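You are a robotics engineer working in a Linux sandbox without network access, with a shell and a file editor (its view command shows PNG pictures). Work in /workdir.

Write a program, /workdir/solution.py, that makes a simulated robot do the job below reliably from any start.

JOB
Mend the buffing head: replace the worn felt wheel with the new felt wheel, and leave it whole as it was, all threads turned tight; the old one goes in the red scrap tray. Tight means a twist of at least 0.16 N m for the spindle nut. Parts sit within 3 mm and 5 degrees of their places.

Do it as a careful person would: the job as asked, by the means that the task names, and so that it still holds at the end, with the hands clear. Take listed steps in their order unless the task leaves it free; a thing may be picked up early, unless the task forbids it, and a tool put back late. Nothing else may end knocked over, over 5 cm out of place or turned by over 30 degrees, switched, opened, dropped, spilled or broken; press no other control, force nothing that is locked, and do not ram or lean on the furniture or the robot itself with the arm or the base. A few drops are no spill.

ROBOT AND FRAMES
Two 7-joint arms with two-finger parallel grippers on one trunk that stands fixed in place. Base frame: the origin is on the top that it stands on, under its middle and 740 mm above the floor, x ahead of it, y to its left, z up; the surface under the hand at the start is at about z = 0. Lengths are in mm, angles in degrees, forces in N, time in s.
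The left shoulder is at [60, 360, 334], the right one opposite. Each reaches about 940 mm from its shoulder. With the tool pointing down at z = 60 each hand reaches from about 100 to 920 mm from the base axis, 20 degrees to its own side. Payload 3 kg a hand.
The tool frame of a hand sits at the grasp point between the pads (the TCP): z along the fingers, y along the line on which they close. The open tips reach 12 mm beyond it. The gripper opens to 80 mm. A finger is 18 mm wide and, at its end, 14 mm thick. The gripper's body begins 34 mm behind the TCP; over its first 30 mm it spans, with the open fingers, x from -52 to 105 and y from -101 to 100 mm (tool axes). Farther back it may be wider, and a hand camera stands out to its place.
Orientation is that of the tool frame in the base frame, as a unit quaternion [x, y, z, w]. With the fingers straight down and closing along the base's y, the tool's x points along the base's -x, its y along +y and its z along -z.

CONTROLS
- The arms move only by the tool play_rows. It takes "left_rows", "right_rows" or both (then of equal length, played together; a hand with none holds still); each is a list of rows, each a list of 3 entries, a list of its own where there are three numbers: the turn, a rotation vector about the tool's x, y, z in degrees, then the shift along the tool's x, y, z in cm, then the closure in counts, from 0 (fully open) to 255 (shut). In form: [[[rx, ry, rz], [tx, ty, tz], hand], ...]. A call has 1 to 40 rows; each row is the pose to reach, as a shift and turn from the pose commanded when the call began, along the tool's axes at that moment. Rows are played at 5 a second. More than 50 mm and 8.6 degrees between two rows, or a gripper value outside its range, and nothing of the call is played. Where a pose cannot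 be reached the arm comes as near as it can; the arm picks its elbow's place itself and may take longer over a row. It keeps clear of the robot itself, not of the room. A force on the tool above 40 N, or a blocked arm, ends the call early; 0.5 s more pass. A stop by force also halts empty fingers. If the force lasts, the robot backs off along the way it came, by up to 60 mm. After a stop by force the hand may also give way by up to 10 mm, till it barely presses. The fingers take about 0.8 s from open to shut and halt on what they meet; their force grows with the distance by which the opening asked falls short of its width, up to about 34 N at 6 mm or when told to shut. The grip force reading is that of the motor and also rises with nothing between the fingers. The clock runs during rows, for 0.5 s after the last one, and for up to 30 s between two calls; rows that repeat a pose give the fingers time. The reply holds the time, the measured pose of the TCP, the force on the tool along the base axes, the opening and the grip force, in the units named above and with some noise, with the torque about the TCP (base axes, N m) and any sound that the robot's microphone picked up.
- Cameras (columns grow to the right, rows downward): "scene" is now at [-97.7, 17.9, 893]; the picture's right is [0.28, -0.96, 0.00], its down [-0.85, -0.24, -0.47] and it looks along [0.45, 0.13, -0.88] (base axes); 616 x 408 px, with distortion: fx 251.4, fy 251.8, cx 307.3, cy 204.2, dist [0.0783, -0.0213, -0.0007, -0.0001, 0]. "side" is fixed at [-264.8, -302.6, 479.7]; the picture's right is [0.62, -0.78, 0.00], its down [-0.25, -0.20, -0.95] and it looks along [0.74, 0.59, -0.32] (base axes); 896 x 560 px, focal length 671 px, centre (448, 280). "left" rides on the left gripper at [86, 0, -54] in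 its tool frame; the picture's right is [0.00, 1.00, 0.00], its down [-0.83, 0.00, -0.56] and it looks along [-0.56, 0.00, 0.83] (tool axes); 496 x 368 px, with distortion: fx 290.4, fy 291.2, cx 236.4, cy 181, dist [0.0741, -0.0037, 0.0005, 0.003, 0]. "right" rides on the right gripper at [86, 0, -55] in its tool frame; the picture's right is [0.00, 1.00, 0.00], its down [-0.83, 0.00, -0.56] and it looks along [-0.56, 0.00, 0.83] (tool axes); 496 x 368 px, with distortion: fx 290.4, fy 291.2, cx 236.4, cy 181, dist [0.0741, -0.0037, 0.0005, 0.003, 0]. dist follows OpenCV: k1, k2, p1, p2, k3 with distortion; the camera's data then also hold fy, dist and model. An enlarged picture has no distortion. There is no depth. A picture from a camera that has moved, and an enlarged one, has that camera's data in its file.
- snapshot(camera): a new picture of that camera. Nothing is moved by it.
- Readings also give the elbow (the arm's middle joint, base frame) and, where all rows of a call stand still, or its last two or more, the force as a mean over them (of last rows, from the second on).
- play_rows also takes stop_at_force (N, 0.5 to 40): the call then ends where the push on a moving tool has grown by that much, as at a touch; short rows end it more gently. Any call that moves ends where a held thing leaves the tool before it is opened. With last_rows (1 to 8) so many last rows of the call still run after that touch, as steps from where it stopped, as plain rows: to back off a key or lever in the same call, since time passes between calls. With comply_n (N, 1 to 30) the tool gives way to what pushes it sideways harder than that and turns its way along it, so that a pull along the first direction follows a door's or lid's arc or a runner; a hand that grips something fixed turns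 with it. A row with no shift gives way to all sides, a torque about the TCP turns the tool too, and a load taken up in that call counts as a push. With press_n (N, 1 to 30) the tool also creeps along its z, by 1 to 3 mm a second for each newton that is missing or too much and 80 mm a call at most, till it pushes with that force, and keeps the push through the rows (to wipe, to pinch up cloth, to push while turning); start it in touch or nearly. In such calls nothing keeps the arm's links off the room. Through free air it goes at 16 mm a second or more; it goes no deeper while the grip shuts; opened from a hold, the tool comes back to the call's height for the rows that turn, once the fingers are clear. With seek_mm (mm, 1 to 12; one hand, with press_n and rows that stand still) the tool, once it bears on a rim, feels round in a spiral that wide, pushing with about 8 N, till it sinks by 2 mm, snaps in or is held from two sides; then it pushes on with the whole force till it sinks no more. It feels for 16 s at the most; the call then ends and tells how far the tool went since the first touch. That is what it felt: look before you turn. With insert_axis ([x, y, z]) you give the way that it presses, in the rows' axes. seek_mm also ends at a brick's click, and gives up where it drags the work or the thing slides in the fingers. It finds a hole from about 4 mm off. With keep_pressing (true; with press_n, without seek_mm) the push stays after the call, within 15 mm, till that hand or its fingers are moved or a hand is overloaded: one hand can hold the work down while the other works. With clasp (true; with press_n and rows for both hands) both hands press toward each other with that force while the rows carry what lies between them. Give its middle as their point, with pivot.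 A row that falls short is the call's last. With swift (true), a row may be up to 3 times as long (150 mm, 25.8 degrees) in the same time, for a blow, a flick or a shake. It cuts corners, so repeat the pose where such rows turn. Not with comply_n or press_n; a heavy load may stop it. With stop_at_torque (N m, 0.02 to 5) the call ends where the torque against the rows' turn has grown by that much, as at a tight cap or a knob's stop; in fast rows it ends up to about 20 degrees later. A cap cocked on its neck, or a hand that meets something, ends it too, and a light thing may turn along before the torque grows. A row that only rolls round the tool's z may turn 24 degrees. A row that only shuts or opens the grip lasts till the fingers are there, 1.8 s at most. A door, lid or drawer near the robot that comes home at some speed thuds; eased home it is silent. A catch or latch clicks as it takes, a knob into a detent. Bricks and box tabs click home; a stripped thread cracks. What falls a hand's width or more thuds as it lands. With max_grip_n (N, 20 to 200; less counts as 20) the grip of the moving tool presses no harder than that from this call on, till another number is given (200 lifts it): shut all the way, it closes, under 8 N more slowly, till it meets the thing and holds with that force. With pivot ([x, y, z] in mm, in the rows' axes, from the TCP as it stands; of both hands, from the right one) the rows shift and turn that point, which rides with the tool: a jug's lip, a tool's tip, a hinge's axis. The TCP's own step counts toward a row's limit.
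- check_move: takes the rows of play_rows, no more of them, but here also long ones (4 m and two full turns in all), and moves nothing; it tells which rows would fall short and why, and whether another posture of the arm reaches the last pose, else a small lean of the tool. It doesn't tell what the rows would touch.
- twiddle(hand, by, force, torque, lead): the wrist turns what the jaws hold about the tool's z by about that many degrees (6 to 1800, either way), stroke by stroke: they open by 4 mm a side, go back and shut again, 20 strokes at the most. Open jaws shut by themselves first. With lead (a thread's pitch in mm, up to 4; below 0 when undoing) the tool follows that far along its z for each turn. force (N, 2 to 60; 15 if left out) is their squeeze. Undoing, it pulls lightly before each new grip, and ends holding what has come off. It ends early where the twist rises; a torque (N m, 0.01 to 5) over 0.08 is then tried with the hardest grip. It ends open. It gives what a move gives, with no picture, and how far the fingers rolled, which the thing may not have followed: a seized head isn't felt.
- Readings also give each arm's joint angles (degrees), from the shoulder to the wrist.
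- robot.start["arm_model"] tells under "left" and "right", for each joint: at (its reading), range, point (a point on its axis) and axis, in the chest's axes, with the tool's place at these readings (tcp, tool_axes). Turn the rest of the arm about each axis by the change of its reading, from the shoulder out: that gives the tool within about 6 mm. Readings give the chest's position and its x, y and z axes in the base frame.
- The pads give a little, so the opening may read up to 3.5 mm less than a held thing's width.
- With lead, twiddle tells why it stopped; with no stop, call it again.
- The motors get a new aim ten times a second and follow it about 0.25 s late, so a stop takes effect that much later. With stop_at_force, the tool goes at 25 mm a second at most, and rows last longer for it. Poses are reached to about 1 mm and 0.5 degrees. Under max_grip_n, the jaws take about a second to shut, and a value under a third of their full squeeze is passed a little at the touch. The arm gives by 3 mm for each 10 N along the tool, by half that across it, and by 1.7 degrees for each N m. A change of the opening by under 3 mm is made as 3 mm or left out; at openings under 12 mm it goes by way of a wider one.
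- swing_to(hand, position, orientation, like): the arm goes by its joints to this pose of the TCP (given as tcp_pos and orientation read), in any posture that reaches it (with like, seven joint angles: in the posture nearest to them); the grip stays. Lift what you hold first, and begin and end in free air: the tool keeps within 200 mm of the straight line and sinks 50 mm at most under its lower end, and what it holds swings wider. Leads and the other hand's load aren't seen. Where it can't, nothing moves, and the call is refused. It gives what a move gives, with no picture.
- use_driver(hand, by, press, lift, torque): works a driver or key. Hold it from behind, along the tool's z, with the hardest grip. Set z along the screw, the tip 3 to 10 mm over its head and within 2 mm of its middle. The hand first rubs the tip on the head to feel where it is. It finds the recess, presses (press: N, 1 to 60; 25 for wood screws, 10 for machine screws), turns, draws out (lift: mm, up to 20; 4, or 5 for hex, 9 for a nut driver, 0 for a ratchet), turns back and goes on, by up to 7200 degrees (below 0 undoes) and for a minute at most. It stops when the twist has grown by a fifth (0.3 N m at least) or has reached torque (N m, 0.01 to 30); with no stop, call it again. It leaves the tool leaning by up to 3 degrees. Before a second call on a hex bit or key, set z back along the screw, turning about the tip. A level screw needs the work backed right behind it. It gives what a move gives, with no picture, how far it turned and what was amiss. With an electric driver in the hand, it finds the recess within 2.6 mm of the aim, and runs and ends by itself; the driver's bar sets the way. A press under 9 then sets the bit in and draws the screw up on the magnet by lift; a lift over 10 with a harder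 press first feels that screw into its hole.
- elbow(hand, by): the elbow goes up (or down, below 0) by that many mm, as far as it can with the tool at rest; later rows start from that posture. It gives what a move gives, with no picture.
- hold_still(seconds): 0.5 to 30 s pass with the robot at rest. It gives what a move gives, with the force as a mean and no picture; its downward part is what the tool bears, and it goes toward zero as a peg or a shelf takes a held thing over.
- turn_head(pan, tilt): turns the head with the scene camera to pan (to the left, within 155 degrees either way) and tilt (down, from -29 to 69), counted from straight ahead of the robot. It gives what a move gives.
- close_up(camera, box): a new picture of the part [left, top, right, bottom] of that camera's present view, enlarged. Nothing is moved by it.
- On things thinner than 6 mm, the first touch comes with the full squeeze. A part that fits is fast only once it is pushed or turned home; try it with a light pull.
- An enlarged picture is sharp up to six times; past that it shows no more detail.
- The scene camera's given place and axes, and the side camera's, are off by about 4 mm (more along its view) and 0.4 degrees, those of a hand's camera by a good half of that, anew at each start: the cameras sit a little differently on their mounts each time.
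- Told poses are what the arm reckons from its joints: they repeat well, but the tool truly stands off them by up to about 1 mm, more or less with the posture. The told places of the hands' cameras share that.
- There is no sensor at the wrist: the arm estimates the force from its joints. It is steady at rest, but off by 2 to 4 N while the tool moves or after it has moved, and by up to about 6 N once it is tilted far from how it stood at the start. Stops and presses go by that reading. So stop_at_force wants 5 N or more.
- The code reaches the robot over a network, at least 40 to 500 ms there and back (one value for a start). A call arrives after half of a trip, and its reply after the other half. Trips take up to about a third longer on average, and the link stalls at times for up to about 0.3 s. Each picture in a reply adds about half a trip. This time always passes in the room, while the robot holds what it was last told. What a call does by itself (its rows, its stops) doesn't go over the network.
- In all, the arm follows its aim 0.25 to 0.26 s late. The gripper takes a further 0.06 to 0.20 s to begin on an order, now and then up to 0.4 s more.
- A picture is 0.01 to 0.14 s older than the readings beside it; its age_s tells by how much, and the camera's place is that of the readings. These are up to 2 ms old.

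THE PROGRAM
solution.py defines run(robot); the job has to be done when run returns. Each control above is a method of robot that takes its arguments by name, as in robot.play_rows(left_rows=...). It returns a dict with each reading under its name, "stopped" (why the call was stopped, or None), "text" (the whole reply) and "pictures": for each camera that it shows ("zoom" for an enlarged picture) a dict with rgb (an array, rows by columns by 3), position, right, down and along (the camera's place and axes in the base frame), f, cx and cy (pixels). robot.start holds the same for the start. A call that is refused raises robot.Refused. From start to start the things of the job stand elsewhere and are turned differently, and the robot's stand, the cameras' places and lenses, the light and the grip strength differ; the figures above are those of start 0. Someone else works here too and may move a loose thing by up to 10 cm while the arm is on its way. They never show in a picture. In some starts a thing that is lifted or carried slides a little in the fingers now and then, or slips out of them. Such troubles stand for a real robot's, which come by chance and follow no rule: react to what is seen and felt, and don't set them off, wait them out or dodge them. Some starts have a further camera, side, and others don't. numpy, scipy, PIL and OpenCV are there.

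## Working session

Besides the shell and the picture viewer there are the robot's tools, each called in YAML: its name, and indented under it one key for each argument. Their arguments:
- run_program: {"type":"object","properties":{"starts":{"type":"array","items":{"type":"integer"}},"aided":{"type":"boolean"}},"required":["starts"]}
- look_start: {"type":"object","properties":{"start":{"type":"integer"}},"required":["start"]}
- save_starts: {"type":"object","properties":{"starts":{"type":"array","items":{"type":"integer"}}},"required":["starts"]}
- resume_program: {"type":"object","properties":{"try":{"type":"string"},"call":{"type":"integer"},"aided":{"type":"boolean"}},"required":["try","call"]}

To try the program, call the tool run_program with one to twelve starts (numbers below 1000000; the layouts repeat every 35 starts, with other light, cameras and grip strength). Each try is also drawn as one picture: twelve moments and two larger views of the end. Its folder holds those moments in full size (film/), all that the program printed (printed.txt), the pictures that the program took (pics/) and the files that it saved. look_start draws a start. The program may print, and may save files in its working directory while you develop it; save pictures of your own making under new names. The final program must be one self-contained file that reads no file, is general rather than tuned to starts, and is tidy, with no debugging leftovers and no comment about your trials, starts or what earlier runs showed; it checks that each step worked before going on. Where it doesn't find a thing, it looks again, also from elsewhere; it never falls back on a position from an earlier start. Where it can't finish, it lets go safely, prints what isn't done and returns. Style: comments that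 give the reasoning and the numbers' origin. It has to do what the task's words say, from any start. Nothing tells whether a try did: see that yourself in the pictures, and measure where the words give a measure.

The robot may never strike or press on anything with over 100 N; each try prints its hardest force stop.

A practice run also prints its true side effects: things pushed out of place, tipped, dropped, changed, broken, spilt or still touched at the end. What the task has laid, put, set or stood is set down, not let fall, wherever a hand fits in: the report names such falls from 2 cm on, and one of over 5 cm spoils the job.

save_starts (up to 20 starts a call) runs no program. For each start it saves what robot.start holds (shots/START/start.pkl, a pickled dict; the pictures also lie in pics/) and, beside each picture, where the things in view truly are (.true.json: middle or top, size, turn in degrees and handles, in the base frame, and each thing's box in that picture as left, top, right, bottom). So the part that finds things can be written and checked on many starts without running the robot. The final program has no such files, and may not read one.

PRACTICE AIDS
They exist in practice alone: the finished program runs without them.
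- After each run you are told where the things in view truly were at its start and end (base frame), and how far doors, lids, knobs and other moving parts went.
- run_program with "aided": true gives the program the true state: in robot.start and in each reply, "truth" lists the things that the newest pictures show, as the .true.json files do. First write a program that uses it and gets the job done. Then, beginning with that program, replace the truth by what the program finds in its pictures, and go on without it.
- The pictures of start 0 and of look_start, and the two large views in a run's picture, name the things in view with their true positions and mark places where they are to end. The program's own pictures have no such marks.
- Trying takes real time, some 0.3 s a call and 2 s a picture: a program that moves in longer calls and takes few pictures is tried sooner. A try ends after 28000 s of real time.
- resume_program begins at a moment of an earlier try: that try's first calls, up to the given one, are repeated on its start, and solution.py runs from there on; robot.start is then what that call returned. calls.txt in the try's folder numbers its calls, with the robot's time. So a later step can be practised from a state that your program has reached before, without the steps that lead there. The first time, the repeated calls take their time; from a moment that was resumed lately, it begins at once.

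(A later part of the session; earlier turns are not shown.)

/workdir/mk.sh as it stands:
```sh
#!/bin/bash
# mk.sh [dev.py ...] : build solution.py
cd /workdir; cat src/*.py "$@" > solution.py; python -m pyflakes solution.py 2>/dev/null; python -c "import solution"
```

```bash
cd /workdir && cat src/a_head.py src/d_arm.py
```

```text
"""Mend the buffing head.

The spindle carries, from the top: nut, flange, mop, collar and the worn wheel.
The first four are parked on free bench, the worn wheel goes into the red tray,
the new wheel takes its place and the rest go back in reverse order.

The hand cameras do all the measuring: colour finds a thing, and a fit of its circular
edges places it. A height map of the bench tells from which side a hand can come.
Every step starts by looking for its part and ends with a check, so a step that goes
wrong (a slip, a thing moved by someone) is simply begun again.

Lengths are in mm, angles in degrees, forces in N, all in the base frame.
"""
import contextlib
import itertools
from dataclasses import dataclass
from typing import NamedTuple

import cv2
import numpy as np
from scipy.optimize import minimize
from scipy.spatial.transform import Rotation

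UP = np.array([0.0, 0.0, 1.0])


class Stuck(Exception):
    """A step can't be done; the text says why."""


# ------------------------------------------------------------ the job's things

@dataclass(frozen=True)
class Part:
    """A chamfered ring that goes on the spindle. The sizes are measured on the parts."""
    name: str
    colour: str
    radius: float
    height: float
    chamfer: float
    bore: float          # radius of the hole
    bore_chamfer: float
    seat: float          # height of its underside when it is home on the spindle
    side: str            # the hand that takes it off and puts it on
    lean: float          # that hand's lean from the vertical

    @property
    def colours(self):
        """Bare metal can mirror the lamp, and then shows as mere glare."""
        return [self.colour] + ["glare"] * (self.colour in ("steel", "brass"))

    @property
    def opening(self):
        """Of the jaws, to come down round it."""
        return 2 * self.radius + 20

    @property
    def slack(self):
        """How far over its seat it may be measured and still count as home.

        Only the shaft's shoulder could hold it up; under that it slides freely.
        """
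        return np.clip((SHOULDER - self.seat) / 2, 3, 8)


# The palm begins 34 behind the TCP, so an upright hand would land on the spindle
# before it reached the collar or a wheel. Leaning by 38, it passes with 6 to spare.
LEAN = 38.0
NUT = Part("spindle nut", "black", 15.8, 15, 0.9, 4.2, 1.1, 162, "right", 0)
FLANGE = Part("clamping flange", "steel", 20, 9.5, 1.1, 5.25, 1.0, 152, "right", 0)
MOP = Part("cotton mop", "yellow", 28.8, 18, 1.2, 5.25, 1.5, 134, "right", 0)
COLLAR = Part("spacer collar", "brass", 12, 16, 0.8, 5.25, 1.0, 118, "left", LEAN)
WORN = Part("worn felt wheel", "brown", 28, 20, 1.0, 5.25, 1.5, 98, "left", LEAN)
NEW = Part("new felt wheel", "cream", 28, 20, 1.0, 5.25, 1.5, 98, "left", LEAN)

TIP = 177.5       # height of the spindle's tip
SHOULDER = 157.0  # where its thread ends and the 10 mm shaft begins
PITCH = 1.25      # the thread is M8
# The head as upright cylinders (radius, top). The first encloses its square foot.
FOOT, HOUSING, STACK = (99, 8), (54, 78), (30, TIP)
TRAY_SIZE = np.array([130.0, 110.0])
TRAY_RIM, TRAY_FLOOR = 30.0, 4.0


# -------------------------------------------------------------------- geometry

def heading(yaw):
    """Level unit vector(s) at this angle from the base's x."""
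    yaw = np.radians(yaw)
    return np.stack([np.cos(yaw), np.sin(yaw), 0 * yaw], -1)


def at_height(point, z):
    return np.array([point[0], point[1], z], float)


def attitude(yaw, lean):
    """Tool axes for fingers that point down and close along a level line.

    The hand leans toward heading(yaw). Its camera is on the opposite side, so a
    lean raises it, and at about 35 it looks straight down.
    """
    angles = np.stack(np.broadcast_arrays(yaw, np.add(lean, 180.0)), -1)
    return Rotation.from_euler("ZY", angles, degrees=True).as_matrix()


def circle(radius, z=0.0, count=24):
    return radius * heading(np.arange(count) * 360.0 / count) + z * UP


def cylinder(base, radius, height):
    return base + np.vstack([circle(radius), circle(radius, height)])


def block(xs, ys, zs):
    return np.array(list(itertools.product(xs, ys, zs)), float)


def finger_outlines(opening):
    """Both fingers in the tool frame: the pad, then the shank that slopes outward."""
    y = opening / 2
    pad = block((-9, 9), (y, y + 7, y + 14), (12, -5))
    shank = block((-9, 9), (y + 26,), (-25, -34))
    finger = np.vstack([pad, shank])
    return finger, finger * [1, -1, 1]


# The rest of the hand in the tool frame: palm, plug box, camera, and the wrist in line behind it.
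HAND_BODY = np.vstack([block((-20, 20), np.linspace(-102, 102, 13), (-34, -70, -105)),
                       block((-52, -36), (-25, 0, 25), (-45, -65, -85)),
                       block((78, 95, 112), (-13, 13), (-42, -80)),
                       *[circle(45, z, 12) for z in (-105, -150, -215, -285)]])


# -------------------------------------------------------------------- the arms

class Retry(Exception):
    """A step went wrong in a way that a fresh attempt can mend."""


class Joints:
    """One arm's kinematics, to tell beforehand which hand poses come easily."""

    def __init__(self, start, side):
        model = start["arm_model"][side]
        chest, origin = np.array(start["chest axes"]), np.array(start["chest position"])
        self.at, self.limits = np.array(model["at"]), np.array(model["range"])
        self.points = np.array(model["point"]) @ chest + origin
        self.axes = np.array(model["axis"]) @ chest
        self.tcp = np.array(model["tcp"]) @ chest + origin
        self.tool = (np.array(model["tool_axes"]) @ chest).T
        self.shoulder = self.points[0]
        self.first_sense, self.last_sense = np.sign(self.axes[[0, 6], 2])

    def bearing(self, points):
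        """Direction from the shoulder. With the last joint at 0 the hand's yaw equals it."""
        away = np.asarray(points) - self.shoulder
        return np.degrees(np.arctan2(away[..., 1], away[..., 0]))

    def yaw_at(self, points, last_joint):
        """The rough yaw for an angle of the last joint, not wrapped to one turn."""
        return self.bearing(points) + self.last_sense * last_joint

    def forward(self, angles):
        turn, shift = np.eye(3)[None], np.zeros((len(angles), 3))
        points, axes = [], []
        for point, axis, angle in zip(self.points, self.axes, (angles - self.at).T):
            points.append(turn @ point + shift)
            turn = turn @ Rotation.from_rotvec(np.outer(angle, axis), degrees=True).as_matrix()
            axes.append(turn @ axis)
            shift = points[-1] - turn @ point
        return turn @ self.tcp + shift, turn @ self.tool, np.stack(points, 1), np.stack(axes, 1)

    def solve(self, tcps, yaws, lean):
        """For many poses: degrees left to the nearest joint limit (or minus the mm it falls short),
        and points along the forearm and wrist. The elbow is kept upright (joint 3 at 0)."""
        bearing, goal = self.bearing(tcps), attitude(yaws, lean)
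        angles = np.tile([0.0, 15, 0, 130, 0, 40, 0], (len(tcps), 1))  # a reach to the bench
        angles[:, 0], angles[:, 6] = self.first_sense * bearing, self.last_sense * (yaws - bearing)
        for _ in range(25):  # damped least squares; 300 mm weigh as much as a radian
            tcp, tool, points, axes = self.forward(angles)
            miss = np.hstack([(tcps - tcp) / 300,
                              Rotation.from_matrix(goal @ tool.transpose(0, 2, 1)).as_rotvec()])
            slope = np.dstack([np.cross(axes, tcp[:, None] - points) / 300, axes])
            slope[:, 2] = 0
            step = slope @ np.linalg.solve(slope.transpose(0, 2, 1) @ slope + 1e-3 * np.eye(6),
                                           miss[..., None])
            angles = np.clip(angles + np.degrees(step[..., 0]).clip(-20, 20), *self.limits.T)
        margin = np.minimum(angles - self.limits[:, 0], self.limits[:, 1] - angles).min(1)
        forearm = np.linspace(points[:, 3], points[:, 5], 6, axis=1)[:, 3:]
        # The sixth joint's housing stands out by 130 to one side.
        side = points[:, 5:6] - np.array([[40], [75]]) * axes[:, 5:6]
        return (margin - 300 * np.linalg.norm(miss, axis=1),
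                np.hstack([forearm, side, points[:, 6:]]))


class Arm:
    """One arm with its hand and camera. A pose is the TCP, a yaw and a lean."""

    def __init__(self, robot, side):
        self.robot, self.side = robot, side
        self.joints = Joints(robot.start, side)
        self.closure = 0
        self.load = None   # the part in the jaws
        self.shunned = []  # poses that it was held up on the way to
        # Idle, it waits ahead of its shoulder and outward, about where it starts.
        shoulder = self.joints.shoulder
        self.rest = np.array([shoulder[0] + 330, shoulder[1] + np.sign(shoulder[1]) * 130, 400])
        self.read(robot.start)
        picture = robot.start["pictures"][side]
        self.camera_error = camera_error(picture, self.tcp, self.axes)
        # The part of the picture that shows a held part: 100 px are 37 mm there.
        u, v = View(picture).pixels(self.tcp).astype(int).tolist()
        self.jaws_box = [u - 110, v - 105, u + 110, picture["rgb"].shape[0]]

    def read(self, reply):
        side = self.side
        self.tcp = np.array(reply[side + "_tcp_pos"])
        self.axes = Rotation.from_quat(reply[side + "_orientation"]).as_matrix()
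        self.force = np.array(reply[side + "_force"])
        self.opening = reply[side + "_gripper_width"]
        self.angles = np.array(reply[side + "_joint angles"])
        self.lean = np.degrees(np.arctan2(self.axes[2, 0], -self.axes[2, 2]))
        # Yaw is counted on through whole turns, so that a move never winds the wrist
        # the short way round into its stop.
        yaw = np.degrees(np.arctan2(-self.axes[0, 1], self.axes[1, 1]))
        self.yaw = yaw + 360 * round((self.joints.yaw_at(self.tcp, self.angles[6]) - yaw) / 360)
        return reply

    def shuns(self, tcps, yaws, lean):
        """Which of these poses are much like one that has failed."""
        alike = [(np.linalg.norm((tcps - bad[0])[:, :2], axis=1) < 30) & (abs(yaws - bad[1]) < 40)
                 for bad in self.shunned if abs(lean - bad[2]) < 10]
        return np.any(alike, 0)

    def holds(self, part):
        """The pads give, so a held part reads up to 3.5 under its width."""
        return -4.5 < self.opening - 2 * part.radius < 1.5

    def play(self, rows, **stops):
        reply = self.read(self.robot.play_rows(**{self.side + "_rows": rows}, **stops))
        if self.load and not self.holds(self.load):
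            raise Retry("it has left the jaws")
        return reply

    def row(self, tcp, axes):
        """A pose as a row. Reckoned from the measured pose, it takes out the last move's error."""
        return [Rotation.from_matrix(self.axes.T @ axes).as_rotvec(degrees=True).tolist(),
                (self.axes.T @ (tcp - self.tcp) / 10).tolist(), self.closure]

    def move(self, tcp, yaw=None, lean=None, step=40.0, guard=None):
        """Go straight to a pose in rows of 'step' mm; True if it was reached.

        With a guard (N) the move is slow and ends at a touch.
        """
        start = np.array([self.yaw, self.lean])
        turn = np.array([0 if yaw is None else yaw - self.yaw,
                         0 if lean is None else lean - self.lean])
        shift = tcp - self.tcp
        roll = Rotation.from_matrix(attitude(*start).T @ self.axes).as_rotvec()
        count = int(max(np.linalg.norm(shift) / step,  # and a row may turn by 8.6 at most
                        (np.linalg.norm(turn) + np.degrees(np.linalg.norm(roll))) / 7)) + 1
        poses = [(self.tcp + done * shift, attitude(*(start + done * turn))
                  @ Rotation.from_rotvec((1 - done) * roll).as_matrix())
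                 for done in np.arange(1, count + 1) / count]
        for first in range(0, count, 40):  # a call takes 40 rows
            batch = poses[first:first + 40]
            reply = self.play([self.row(*pose) for pose in batch],
                              **({"stop_at_force": guard} if guard else {}))
            if (reply["stopped"] or np.linalg.norm(batch[-1][0] - self.tcp) > 8
                    or np.linalg.norm(batch[-1][1] - self.axes) > 0.06):  # 2.4 degrees
                return False
        return True

    def reaches(self, route):
        """Whether the arm can follow these poses without meeting a limit or the robot itself."""
        rows, last = [], np.array([*self.tcp, self.yaw, self.lean])
        for tcp, yaw, lean in route:
            poses = np.linspace(last, [*tcp, yaw, lean], 6)[1:]
            rows += [self.row(pose[:3], attitude(*pose[3:])) for pose in poses]
            last = poses[-1]
        for before, row in zip(rows, rows[1:]):  # a long row's turn has to be counted on past 180
            turn = np.array(row[0])
            if np.linalg.norm(turn - before[0]) > 180:
                row[0] = (turn * (1 - 360 / np.linalg.norm(turn))).tolist()
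        return "fall short" not in self.robot.check_move(**{self.side + "_rows": rows})["text"]

    def raise_elbow(self):
        """Long turns of the wrist swing the elbow out, where the plans don't expect it."""
        if abs(np.sin(np.radians(self.angles[1:3])).prod()) > 0.25:  # some 80 mm off upright
            self.read(self.robot.elbow(hand=self.side, by=400))

    def set_jaws(self, opening):
        self.closure = round(255 * (1 - min(opening, 80) / 80))
        self.load = None
        self.play([[[0, 0, 0], [0, 0, 0], self.closure]] * 2)

    def grip(self, part):
        self.set_jaws(0)
        if not self.holds(part):
            raise Retry(f"the jaws shut to {self.opening:.0f} mm, which isn't its width")
        self.load = part

    def release(self, part):
        self.set_jaws(2 * part.radius + 14)

    def twiddle(self, **turn):
        """Turn the nut. The jaws end open, or shut on it if it has come off."""
        reply = self.read(self.robot.twiddle(hand=self.side, force=30, **turn))
        self.closure = 255 if self.holds(NUT) else round(255 * (1 - self.opening / 80))
        return reply

    def view(self, picture):
        view = View(picture, self.axes @ self.camera_error)
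        view.clear -= view.silhouette(
            [self.tcp + finger @ self.axes.T for finger in finger_outlines(self.opening)])
        return view

    def snapshot(self):
        view = self.view(self.robot.snapshot(camera=self.side)["pictures"][self.side])
        if self.load:
            radius, height = self.load.radius, self.load.height
            held = cylinder(self.tcp - (height + 6) * UP, radius + 4, height + 10)
            view.clear *= 1 - view.silhouette([held])
        return view

    def close_up(self, box):
        return self.view(self.robot.close_up(camera=self.side, box=box)["pictures"]["zoom"])
```

```bash
cd /workdir && cat src/b_see.py
```

```text
# -------------------------------------------------------------------- pictures

# Colour classes as ranges of log(red/green), log(blue/green) and log brightness.
# The first two count from neutral grey and the third from the green bench mat,
# which serves as the reference card in every picture.
COLOURS = (
    ("mat",    (-1.50, -0.33), (-0.75, -0.10), (-1.60, 0.90)),
    ("red",    (+0.38, +3.00), (-0.33, +0.40), (-1.50, 1.50)),
    ("blue",   (-0.36, -0.08), (-0.04, +0.35), (-0.80, 1.00)),
    ("black",  (-0.17, +0.14), (-0.16, +0.17), (-2.00, 0.55)),
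    ("steel",  (-0.20, +0.17), (-0.20, +0.20), (+0.15, 3.00)),
    ("yellow", (-0.05, +0.55), (-3.00, -0.70), (-0.70, 1.80)),
    ("brass",  (-0.03, +0.45), (-0.95, -0.28), (-0.50, 2.20)),
    ("brown",  (+0.03, +0.45), (-0.50, -0.05), (-1.50, 0.55)),
    ("cream",  (-0.12, +0.17), (-0.28, +0.12), (+0.60, 3.00)),
    ("glare",  (-0.25, +0.20), (-0.50, +0.25), (+0.85, 3.00)))
GROUND = ["mat", "red"]          # what a part lies on when it is ready to be gripped
ANY_GROUND = GROUND + ["blue"]   # a fallen one may also lie on the head's foot
GREY_FROM_MAT = np.array([0.60, 0.33, 0.0])  # a grey thing's tone less the mat's
PLAIN_MAT = np.array([-0.60, -0.38, 4.0])    # the mat under white light

CELL = 2.0  # the bench map's grid, which covers what the two hands can reach
CORNER = np.array([-60.0, -420.0])
GRID = CORNER + CELL * np.moveaxis(np.mgrid[:420, :590], 0, -1)


class View:
    """One picture and its camera. 'error' is the camera's true minus told place."""

    def __init__(self, picture, error=0.0):
        self.rgb = picture["rgb"].astype(np.float32)
        self.eye = np.asarray(picture["position"]) + error
        self.axes = np.array([picture[key] for key in ("right", "down", "along")])
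        self.focal = np.array([picture["f"], picture.get("fy", picture["f"])])
        self.centre = np.array([picture["cx"], picture["cy"]])
        self.dist = picture.get("dist")
        self.clear = np.ones(self.rgb.shape[:2], np.float32)  # 0 where the view is blocked

        red, green, blue = cv2.split(cv2.GaussianBlur(self.rgb, (0, 0), 0.8) + 3)
        tone = np.log(np.dstack([red / green, blue / green, (red + green + blue) / 3]))
        mat = (tone[..., 0] < -0.3) & (tone[..., 1] < -0.12)
        mat_tone = np.median(tone[mat], 0) if mat.mean() > 0.02 else PLAIN_MAT
        self.tone = tone - mat_tone - GREY_FROM_MAT

    def pixels(self, points):
        local = (points - self.eye) @ self.axes.T
        # Points far outside the view are held there: the lens formula would fold them back.
        x, y = (np.clip(local[..., i] / np.maximum(local[..., 2], 1), -1.5, 1.5) for i in (0, 1))
        if self.dist is not None:
            k1, k2, p1, p2, k3 = self.dist
            r2 = x * x + y * y
            gain = 1 + r2 * (k1 + r2 * (k2 + r2 * k3))
            x, y = (x * gain + 2 * p1 * x * y + p2 * (r2 + 2 * x * x),
                    y * gain + 2 * p2 * x * y + p1 * (r2 + 2 * y * y))
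        return (np.stack([x, y], -1) * self.focal + self.centre).astype(np.float32)

    def sample(self, image, points):
        """The image's values at a 2-D array of points; 0 outside the picture."""
        return cv2.remap(image, self.pixels(points), None, cv2.INTER_LINEAR)

    def pixel_size(self, point):
        return np.linalg.norm(point - self.eye) / self.focal[0]

    def from_above(self, image, z):
        """The image redrawn on the bench grid, for things at height z."""
        return self.sample(image, np.dstack([GRID, np.full(GRID.shape[:2], z)]))

    def mask(self, colours):
        """1 where the picture has one of these colours."""
        return np.any([cv2.inRange(self.tone, *np.array(ranges).T)
                       for name, *ranges in COLOURS if name in colours], 0).astype(np.float32)

    def silhouette(self, solids):
        """1 where any of these convex solids, given by their corners, shows."""
        image = np.zeros_like(self.clear)
        for corners in solids:
            hull = cv2.convexHull(np.rint(self.pixels(corners)).astype(np.int32))
            cv2.fillConvexPoly(image, hull, 1)
        return cv2.dilate(image, np.ones((7, 7)))

    def share(self, colours, z, inner, outer):
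        """For each grid cell, the share of a level ring round it that has these colours.

        What can't be seen counts as a third, so that it neither proves nor refutes.
        """
        reach = int(outer / CELL) + 1
        radius = CELL * np.hypot(*np.mgrid[-reach:reach + 1, -reach:reach + 1])
        ring = ((radius >= inner) & (radius <= outer)).astype(np.float32)
        evidence = self.from_above((self.mask(colours) - 1 / 3) * self.clear, z)
        return np.clip(cv2.filter2D(evidence, -1, ring / ring.sum()) + 1 / 3, 0, 1)

    def mean_seen(self, values, points):
        """For each row of points, the mean of their values. A quarter may be out of sight."""
        seen = self.sample(self.clear, points)
        return (values * seen).sum(1) / np.maximum(seen.sum(1), 0.75 * seen.shape[1])

    def share_at(self, colours, points):
        """For each row of points, the share that has these colours."""
        return self.mean_seen(self.sample(self.mask(colours), points), points)


def cell_of(points):
    """Grid indices of points, as a pair of arrays."""
    index = np.rint((np.asarray(points)[..., :2] - CORNER) / CELL).astype(int)
    return tuple(np.moveaxis(np.clip(index, 0, np.array(GRID.shape[:2]) - 1), -1, 0))


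def distance_map(point):
    return np.linalg.norm(GRID - point[:2], axis=-1)


def peak(score):
    """The middle of a score map's highest patch, and the score there."""
    best = np.unravel_index(score.argmax(), score.shape)
    patch = (score >= 0.95 * score[best]) & (distance_map(GRID[best]) < 12)
    return GRID[patch].mean(0), score[best]


def peaks(score, count=6):
    """The highest patches of a score map that lie at least 20 apart."""
    for _ in range(count):
        xy, _ = peak(score)
        score = score * (distance_map(xy) > 20)
        yield xy


def find_head(view):
    """Where the spindle stands, and a score: a black nut over a yellow mop over a blue housing.

    The leaflet pictures all three, but only the real head has mat round it.
    """
    return peak(view.share(["black"], TIP, 6, 13) * view.share(["yellow"], FLANGE.seat, 22, 28)
                * view.share(["blue"], HOUSING[1] - 10, 36, 52) * view.share(["mat"], 0, 95, 115))


def face_share(view, part, bases):
    """0 to 1 for each place: the part's colour shows on its top face, from hole to rim."""
    inset = max(2.5, 1.5 * view.pixel_size(bases[0]))
    # On the spindle, a white face in the collar's place is that of the new wheel.
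    colours = part.colours if bases[0, 2] < HOUSING[1] else [part.colour]
    return np.min([view.share_at(colours, bases[:, None] + circle(radius, part.height))
                   for radius in (8.5, part.radius - inset)], 0)


def likeness(view, part, bases):
    """0 to 1 for each place: the part's face shows, with mat or tray all round it."""
    out, blur = circle(1), max(3, 2.5 * view.pixel_size(bases[0]))
    # Its outline is the lower edge on the side that faces the camera, else the upper one.
    far = (view.eye - bases) @ out.T < 0
    around = bases[:, None] + (part.radius + blur) * out + far[..., None] * part.height * UP
    return face_share(view, part, bases) * view.share_at(GROUND, around)


def find_part(view, part, allowed):
    """The likeliest place for a part lying flat on the allowed cells, and its likeness."""
    score = (allowed * view.share(part.colours, part.height, 7.5, part.radius - 1.5)
             * (1 - view.share(part.colours, part.height, part.radius + 3, part.radius + 9)))
    found = []
    for xy in peaks(score):
        bases = at_height(xy, 0) + block(range(-4, 5), range(-4, 5), (0,))
        match = likeness(view, part, bases)
        found.append((bases[match >= 0.97 * match.max()].mean(0)[:2], match.max()))
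    return max(found, key=lambda each: each[1])


def outlines(part, axes, sight, grow):
    """For each direction of a part's axis, its outline as seen along 'sight', grown by 'grow'."""
    out = circle(1, count=48)[:, :2] @ np.linalg.svd([sight])[2][1:]  # square to the line of sight
    cos = np.abs(axes @ out.T).clip(0, 1)
    tangents = part.radius * np.sqrt(1 - cos ** 2) + part.height / 2 * cos + grow
    return (tangents[:, None] / np.maximum(out @ out.T, 1e-3)).min(2)[..., None] * out


class Stray(NamedTuple):
    """How a part lies that may have fallen."""
    match: float        # 0 to 1, how well the picture bears it out
    middle: np.ndarray
    axis: np.ndarray
    free: bool          # it touches nothing but mat or tray

    @property
    def on_rim(self):
        return self.axis[2] < 0.5


def find_stray(view, part, allowed, head):
    """The likeliest pose of a part that may lie flat, lean on something or stand on its rim."""
    axes = np.vstack([UP, circle(0.5, 0.866, 6), circle(1)[:12]])  # tilts of 0, 30 and 90
    heights = part.radius * np.hypot(*axes.T[:2]) + part.height / 2 * axes[:, 2]
    # The leaflet is printed in the head's blue, so that is ground only where the head shows.
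    at_head = view.silhouette([cylinder(at_height(head, 0), *shape) for shape in (FOOT, HOUSING)])
    ground = np.maximum(view.mask(GROUND), view.mask(["blue"]) * at_head)
    own = view.mask(part.colours) * (1 - ground)
    # Outside its outline should be ground; something of another colour counts half.
    marks = np.dstack([own, 1 - ground, (ground + 1 - own) / 2])
    core = part.height, 0, 0.8 * part.radius
    score = (allowed * view.share(part.colours, *core) * (1 - view.share(ANY_GROUND, *core))
             * view.share(ANY_GROUND, part.height, part.radius + 5, part.radius + 12))
    shifts, found = block(range(-8, 9, 2), range(-8, 9, 2), (0,)), []
    for xy in peaks(score):
        point = at_height(xy, part.height)
        sight, blur = point - view.eye, max(2.5, 2 * view.pixel_size(point))
        # Each pose has its own height, so it stands elsewhere on the line of sight.
        middles = (point + np.outer(heights - point[2], sight / sight[2]))[:, None] + shifts
        inside, outside = (
            np.vstack(middles[:, :, None] + outlines(part, axes, sight, grow)[:, None])
            for grow in (-blur, blur))
        within, without = view.sample(marks, inside), view.sample(marks, outside)
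        step = view.sample(view.tone, inside) - view.sample(view.tone, outside)
        edge = np.abs(step).sum(-1) > 0.15
        # Highlights may bleach some of its colour, so that weighs less than its shape.
        match = (view.mean_seen(within[..., 0], inside) ** 0.5
                 * view.mean_seen(within[..., 1] * without[..., 2] * edge, outside)
                 * allowed[cell_of(np.vstack(middles))])
        match[:len(shifts)] += 0.02  # in doubt it lies flat
        best = match.argmax()
        axis, shift = divmod(best, len(shifts))
        found.append(Stray(match[best], middles[axis, shift], axes[axis],
                           view.share_at(GROUND, outside[[best]])[0] > 0.9))
    return max(found, key=lambda stray: stray.match)


def find_tray(view):
    """The largest red patch: its middle, its turn, and how far its size is off the tray's."""
    red = view.from_above(view.mask(["red"]) * view.clear, TRAY_RIM - 4) > 0.5
    red = cv2.morphologyEx(red.astype(np.uint8), cv2.MORPH_CLOSE, np.ones((3, 3)))
    count, labels, stats, _ = cv2.connectedComponentsWithStats(red)
    if count < 2:
        return None, 0, np.inf
    cells = GRID[labels == 1 + stats[1:, cv2.CC_STAT_AREA].argmax()]
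    xy, size, turn = cv2.minAreaRect(cells.astype(np.float32))
    if size[0] < size[1]:
        size, turn = size[::-1], turn + 90
    return np.array(xy), turn, np.abs(size - TRAY_SIZE).max()


def best_fit(score, spans, steps):
    """Maximise score(candidates, coarse): over a grid, then finely from its best points and 0."""
    grid = np.array(list(itertools.product(
        *[np.arange(-span, span + step / 2, step) for span, step in zip(spans, steps)])))
    coarse = np.concatenate([score(grid[i:i + 2000], True) for i in range(0, len(grid), 2000)])
    simplex = np.vstack([np.zeros(len(steps)), 0.5 * np.diag(steps)])
    fits = [minimize(lambda x: -score(x[None], False)[0], first, method="Nelder-Mead",
                     options={"initial_simplex": first + simplex, "xatol": 0.03, "fatol": 2e-4})
            for first in [0 * grid[0], *grid[np.argsort(-coarse)[:5]]]]
    found = min(fits, key=lambda fit: fit.fun)
    return found.x, -found.fun


def visible_edges(part, eye):
    """Points on a part's circular edges that show from 'eye', and their outward directions.

    Both are counted from the middle of its top face.
    """
    out = circle(1, count=48)
    side, above = out @ eye, eye[2]
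    bore_end = part.bore * out - (part.height - part.bore_chamfer) * UP
    sight = eye - bore_end
    at_mouth = bore_end + sight * (part.height - 2 * part.bore_chamfer) / sight[:, 2:]
    edges = (  # radius, depth under the top face, where it shows
        (part.radius - part.chamfer, 0, side < np.inf),
        (part.radius, part.chamfer, side + 0.8 * above > part.radius),
        (part.radius, part.height - part.chamfer, side > part.radius + 4),
        (part.bore + part.bore_chamfer, 0, side < np.inf),
        (part.bore, part.bore_chamfer, side < 0.8 * above),
        (part.bore, part.height - part.bore_chamfer, np.hypot(*at_mouth.T[:2]) < part.bore - 0.5))
    return (np.vstack([radius * out[shows] - depth * UP for radius, depth, shows in edges]),
            np.vstack([out[shows] for _, _, shows in edges]))


def fit_rings(view, part, top, shifts, spans, pitch_axis=UP, pitch_span=0.0):
    """Fit a part's circular edges to the picture.

    The middle of its top face is sought from 'top', along the unit vectors 'shifts'
    as far as 'spans', and its pitch about 'pitch_axis' within 'pitch_span'.
    Returns that middle, the pitch and the mean contrast across the edges.
    """
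    points, normals = visible_edges(part, view.eye - top)
    # Edges are felt for this far to each side, in mm: at least a good part of a pixel.
    pixel = view.pixel_size(top)
    gaps = {True: max(0.8, 1.5 * pixel), False: max(0.22, 0.8 * pixel)}
    # Logarithms let edges on the black nut count as much as those on bright steel.
    logs = {coarse: np.log(8 + cv2.GaussianBlur(view.rgb, (0, 0), 0.6 * gap / pixel))
            for coarse, gap in gaps.items()}
    count = len(shifts)

    def score(x, coarse):
        middle = top + x[:, :count] @ np.array(shifts)
        pitch = x[:, count:].sum(1, keepdims=True)
        turn = Rotation.from_rotvec(pitch * pitch_axis, degrees=True).as_matrix()
        inside, outside = (middle[:, None] + (points + gap * normals) @ turn.transpose(0, 2, 1)
                           for gap in (-gaps[coarse], gaps[coarse]))
        step = view.sample(logs[coarse], outside) - view.sample(logs[coarse], inside)
        seen = view.sample(view.clear, outside) * view.sample(view.clear, inside)
        # The root keeps a few strong stray edges from outvoting many faint true ones.
        contrast = np.linalg.norm(step, axis=-1) ** 0.5
        return (contrast * seen).sum(1) / np.maximum(seen.sum(1), len(points) / 2)

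    steps = [1.0] * count
    if pitch_span:
        spans, steps = [*spans, pitch_span], steps + [3.0]
    x, contrast = best_fit(score, spans, steps)
    return top + x[:count] @ np.array(shifts), x[count:].sum(), contrast


# Edges of a fully open finger's dark pad in the tool frame: two ends and the
# direction toward the brighter side. The other finger is its mirror image.
PAD_EDGES = (((9, 41, 9.87), (9, 47.5, 9.87), (0, 0, 1)),
             ((9, 49.55, -4), (9, 49.55, 8), (0, 1, 0)),
             ((7, 49.15, -4.57), (-7, 49.15, -4.57), (0, 1, 0)),
             ((-9, 41, -4.92), (-9, 47, -4.92), (0, 0, -1)))


def camera_error(picture, tcp, axes):
    """How far a hand camera sits off its told place, in tool axes.

    It can be several mm, more than the parts' chamfers forgive. The open fingers
    are a target of known shape at the very distance where precision counts.
    """
    view = View(picture)
    points = np.vstack([np.linspace(a, b, 10) for a, b, _ in PAD_EDGES])
    normals = np.repeat([normal for _, _, normal in PAD_EDGES], 10, axis=0)
    points, normals = (np.vstack([each, each * [1, -1, 1]]) for each in (points, normals))
    greys = {coarse: cv2.GaussianBlur(view.rgb.mean(2), (0, 0), blur)
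             for coarse, blur in ((True, 2.0), (False, 0.7))}

    def score(errors, coarse):
        bright, dark = (
            view.sample(greys[coarse], tcp + (points + gap * normals - errors[:, None]) @ axes.T)
            for gap in np.array([1, -1]) * (1.0 if coarse else 0.35))
        return (np.sign(bright - dark) * np.abs(bright - dark) ** 0.5).mean(1)

    return best_fit(score, [8, 8, 8], [1.0, 1.0, 1.0])[0]
```

```bash
cd /workdir && ls runs | tail -12; grep -l 70180 runs/*/printed.txt runs/*/log.txt runs/*/*.json 2>/dev/null | head; cat dev.py; cat hook1.py; cat wl.py
```

```text
031_start70157
031_start70192
031_start70227
032_start70079
033_start70079
033_start70106
033_start70143
033_start70157
033_start70180
033_start70192
033_start70262
033_start70298


# ===== development logging (not part of the final program) =====
import functools, time as _t, builtins
_logf=open('log.txt','w') if __name__!='solution' or not __import__('os').path.exists('/workdir/mk.sh') or __import__('os').getcwd()!='/workdir' else None
def print(*a):
    t=' '.join(map(str,a))
    if _logf: _logf.write(t+'\n'); _logf.flush()
    if t[:1] not in ' #': builtins.print(t)
def _r(x):
    if isinstance(x, np.ndarray): return np.round(x,1).tolist() if x.size<8 else '[..]'
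    if isinstance(x, (float,np.floating)): return round(float(x),2)
    if isinstance(x, Part): return x.name.split()[0] if 'wheel' in x.name else x.name.split()[-1]
    if isinstance(x, (tuple,list)): return [_r(y) for y in x]
    if isinstance(x, dict): return {k:_r(v) for k,v in x.items() if k in ('stopped','fingers rolled','strokes','t')}
    if isinstance(x, View): return 'V'
    return x
_st={'n':0,'t':0,'truth':None,'pic':None}
class _Robot:
    def __init__(s,r): s._r=r; s.start=r.start; s.Refused=r.Refused
    def __getattr__(s,k):
        f=getattr(s._r,k)
        def g(**kw):
            rep=f(**kw); _st['n']+=1; _st['t']=rep.get('t',_st['t'])
            if rep.get('pictures'):
                _st['truth']=rep.get('truth'); _st['pic']=_st['n']
            if rep.get('stopped'): print('      #%d STOP %s'%(_st['n'],rep['stopped'][:150]))
            for l in rep['text'].split('\n'):
                if l!='every row is in reach' and any(w in l for w in('sound','heard','reach','short')) and not l.startswith('stopped'): print('      #%d TEXT %s'%(_st['n'],l[:200]))
            return rep
        return g
def _tr(name):
    for x in _st['truth'] or []:
        if x['name']==name: return (x.get('centre'),x.get('tilt'))
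    return ''
def _wrap(cls,name,post=None,pre=False):
    f=getattr(cls,name)
    @functools.wraps(f)
    def g(s,*a,**k):
        if pre: print('#%d t=%.0f %s %s'%(_st['n'],_st['t'],name,_r(a)))
        r=f(s,*a,**k)
        if post: print('   #%d %s'%(_st['n'],post(s,r,a,k)))
        return r
    setattr(cls,name,g)
_wrap(Arm,'move',lambda s,r,a,k:'  %s move %s -> err %s yaw %.1f lean %.1f F %s w %.1f %s %s'%(s.side[0],_r(a[0]),_r(s.tcp-a[0]),s.yaw,s.lean,_r(s.force),s.opening,'' if r else 'SHORT',np.round(s.angles).astype(int).tolist() if 'step' not in k else ''))
_wrap(Job,'choose',lambda s,r,a,k:'choose %s -> %s'%(_r(a[:3]),_r(r)))
_wrap(Arm,'grip',lambda s,r,a,k:'grip w %.1f F %s tcp %s'%(s.opening,_r(s.force),_r(s.tcp)))
_wrap(Arm,'twiddle',lambda s,r,a,k:'twiddle %s %s tcp %s w %.1f J %s'%(k,_r(r),_r(s.tcp),s.opening,np.round(s.angles).astype(int).tolist()))
_wrap(Job,'look',lambda s,r,a,k:'look: tray %s %s'%(_r(s.bench.tray),{_r(p):_r(b) for p,b in s.bench.loose.items()}))
for _n in('take_off','put_on','put_in_tray','park','pick','scrap','thread','tighten','unscrew','free_hand','look_from','slide','search','regrip','drag','grab','fetch','set_down'): _wrap(Job,_n,pre=True)
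_wrap(Bench,'stray',lambda s,r,a,k:'STRAY %s %.2f at %s axis %s free %s | truth %s'%(_r(a[1]),r.match,_r(r.middle),_r(r.axis),r.free,_tr(a[1].name)))
_fit=fit_rings
def fit_rings(view,part,top,shifts,*a):
    r=_fit(view,part,top,shifts,*a)
    print('   #%d FIT %s dof%d from %s -> %s pitch %.1f contrast %.2f shows %s | truth %s'%(_st['n'],_r(part),len(shifts),_r(top),_r(r[0]),r[1],r[2],Job.shows(None,view,part,r[0]),_tr(part.name)))
    return r
_run=run
def run(robot):
    _run(_Robot(robot))
    print('END t=%.0f calls=%d'%(_st['t'],_st['n']))

# ===== experiment: let go in mid-carry now and then, to practise the recovery =====
_play=Arm.play; _drops={'n':0,'rng':None,'job':None}
_init=Job.__init__
def _i(s,robot):
    _init(s,robot); _drops['job']=s; _drops['rng']=np.random.default_rng(int(abs(robot.start['pictures']['scene']['position'][0])*1000))
Job.__init__=_i
def _p(s,rows,**k):
    job,rng=_drops['job'],_drops['rng']
    if s.load and not k and s.tcp[2]>195 and _drops['n']<3:
        P=np.array([s.tcp+s.axes@np.array(r[1])*10 for r in rows]); d=np.linalg.norm(P[:,:2]-job.bench.head,axis=1)
        ok=[i for i in range(len(rows)-1) if 55<d[i]<135 and P[i,2]>195]
        if ok and np.linalg.norm(P[-1,:2]-P[0,:2])>60 and rng.random()<0.33:
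            i=rng.choice(ok); rows=[list(r) for r in rows[:i+3]]
            for r in rows[i:]: r[2]=0
            _drops['n']+=1; print('FORCED DROP',s.load.name,'at',_r(P[i]),'call',_st['n'])
    return _play(s,rows,**k)
Arm.play=_p

# ===== experiment: how near the hand comes to the walls =====
_mx={'v':np.array([-1e9,-1e9]),'job':None}
_play2=Arm.play; _init2=Job.__init__
def _i2(s,robot):
    _init2(s,robot); _mx['job']=s
Job.__init__=_i2
def _p2(s,rows,**k):
    for r in rows:
        P=(s.tcp+s.axes@np.array(r[1])*10)+HAND_BODY@(s.axes@Rotation.from_rotvec(r[0],degrees=True).as_matrix()).T
        _mx['v']=np.maximum(_mx['v'],P.max(0)[:2])
    return _play2(s,rows,**k)
Arm.play=_p2
_bfw=Bench.back_from_walls
def _b(s,p):
    r=_bfw(s,p)
    if r.any(): print('   BACK',_r(r))
    return r
Bench.back_from_walls=_b
_run2=run
def run(robot):
    _run2(robot); print('REACHED',_r(_mx['v']),'walls',_r(_mx['job'].bench.walls()))
```

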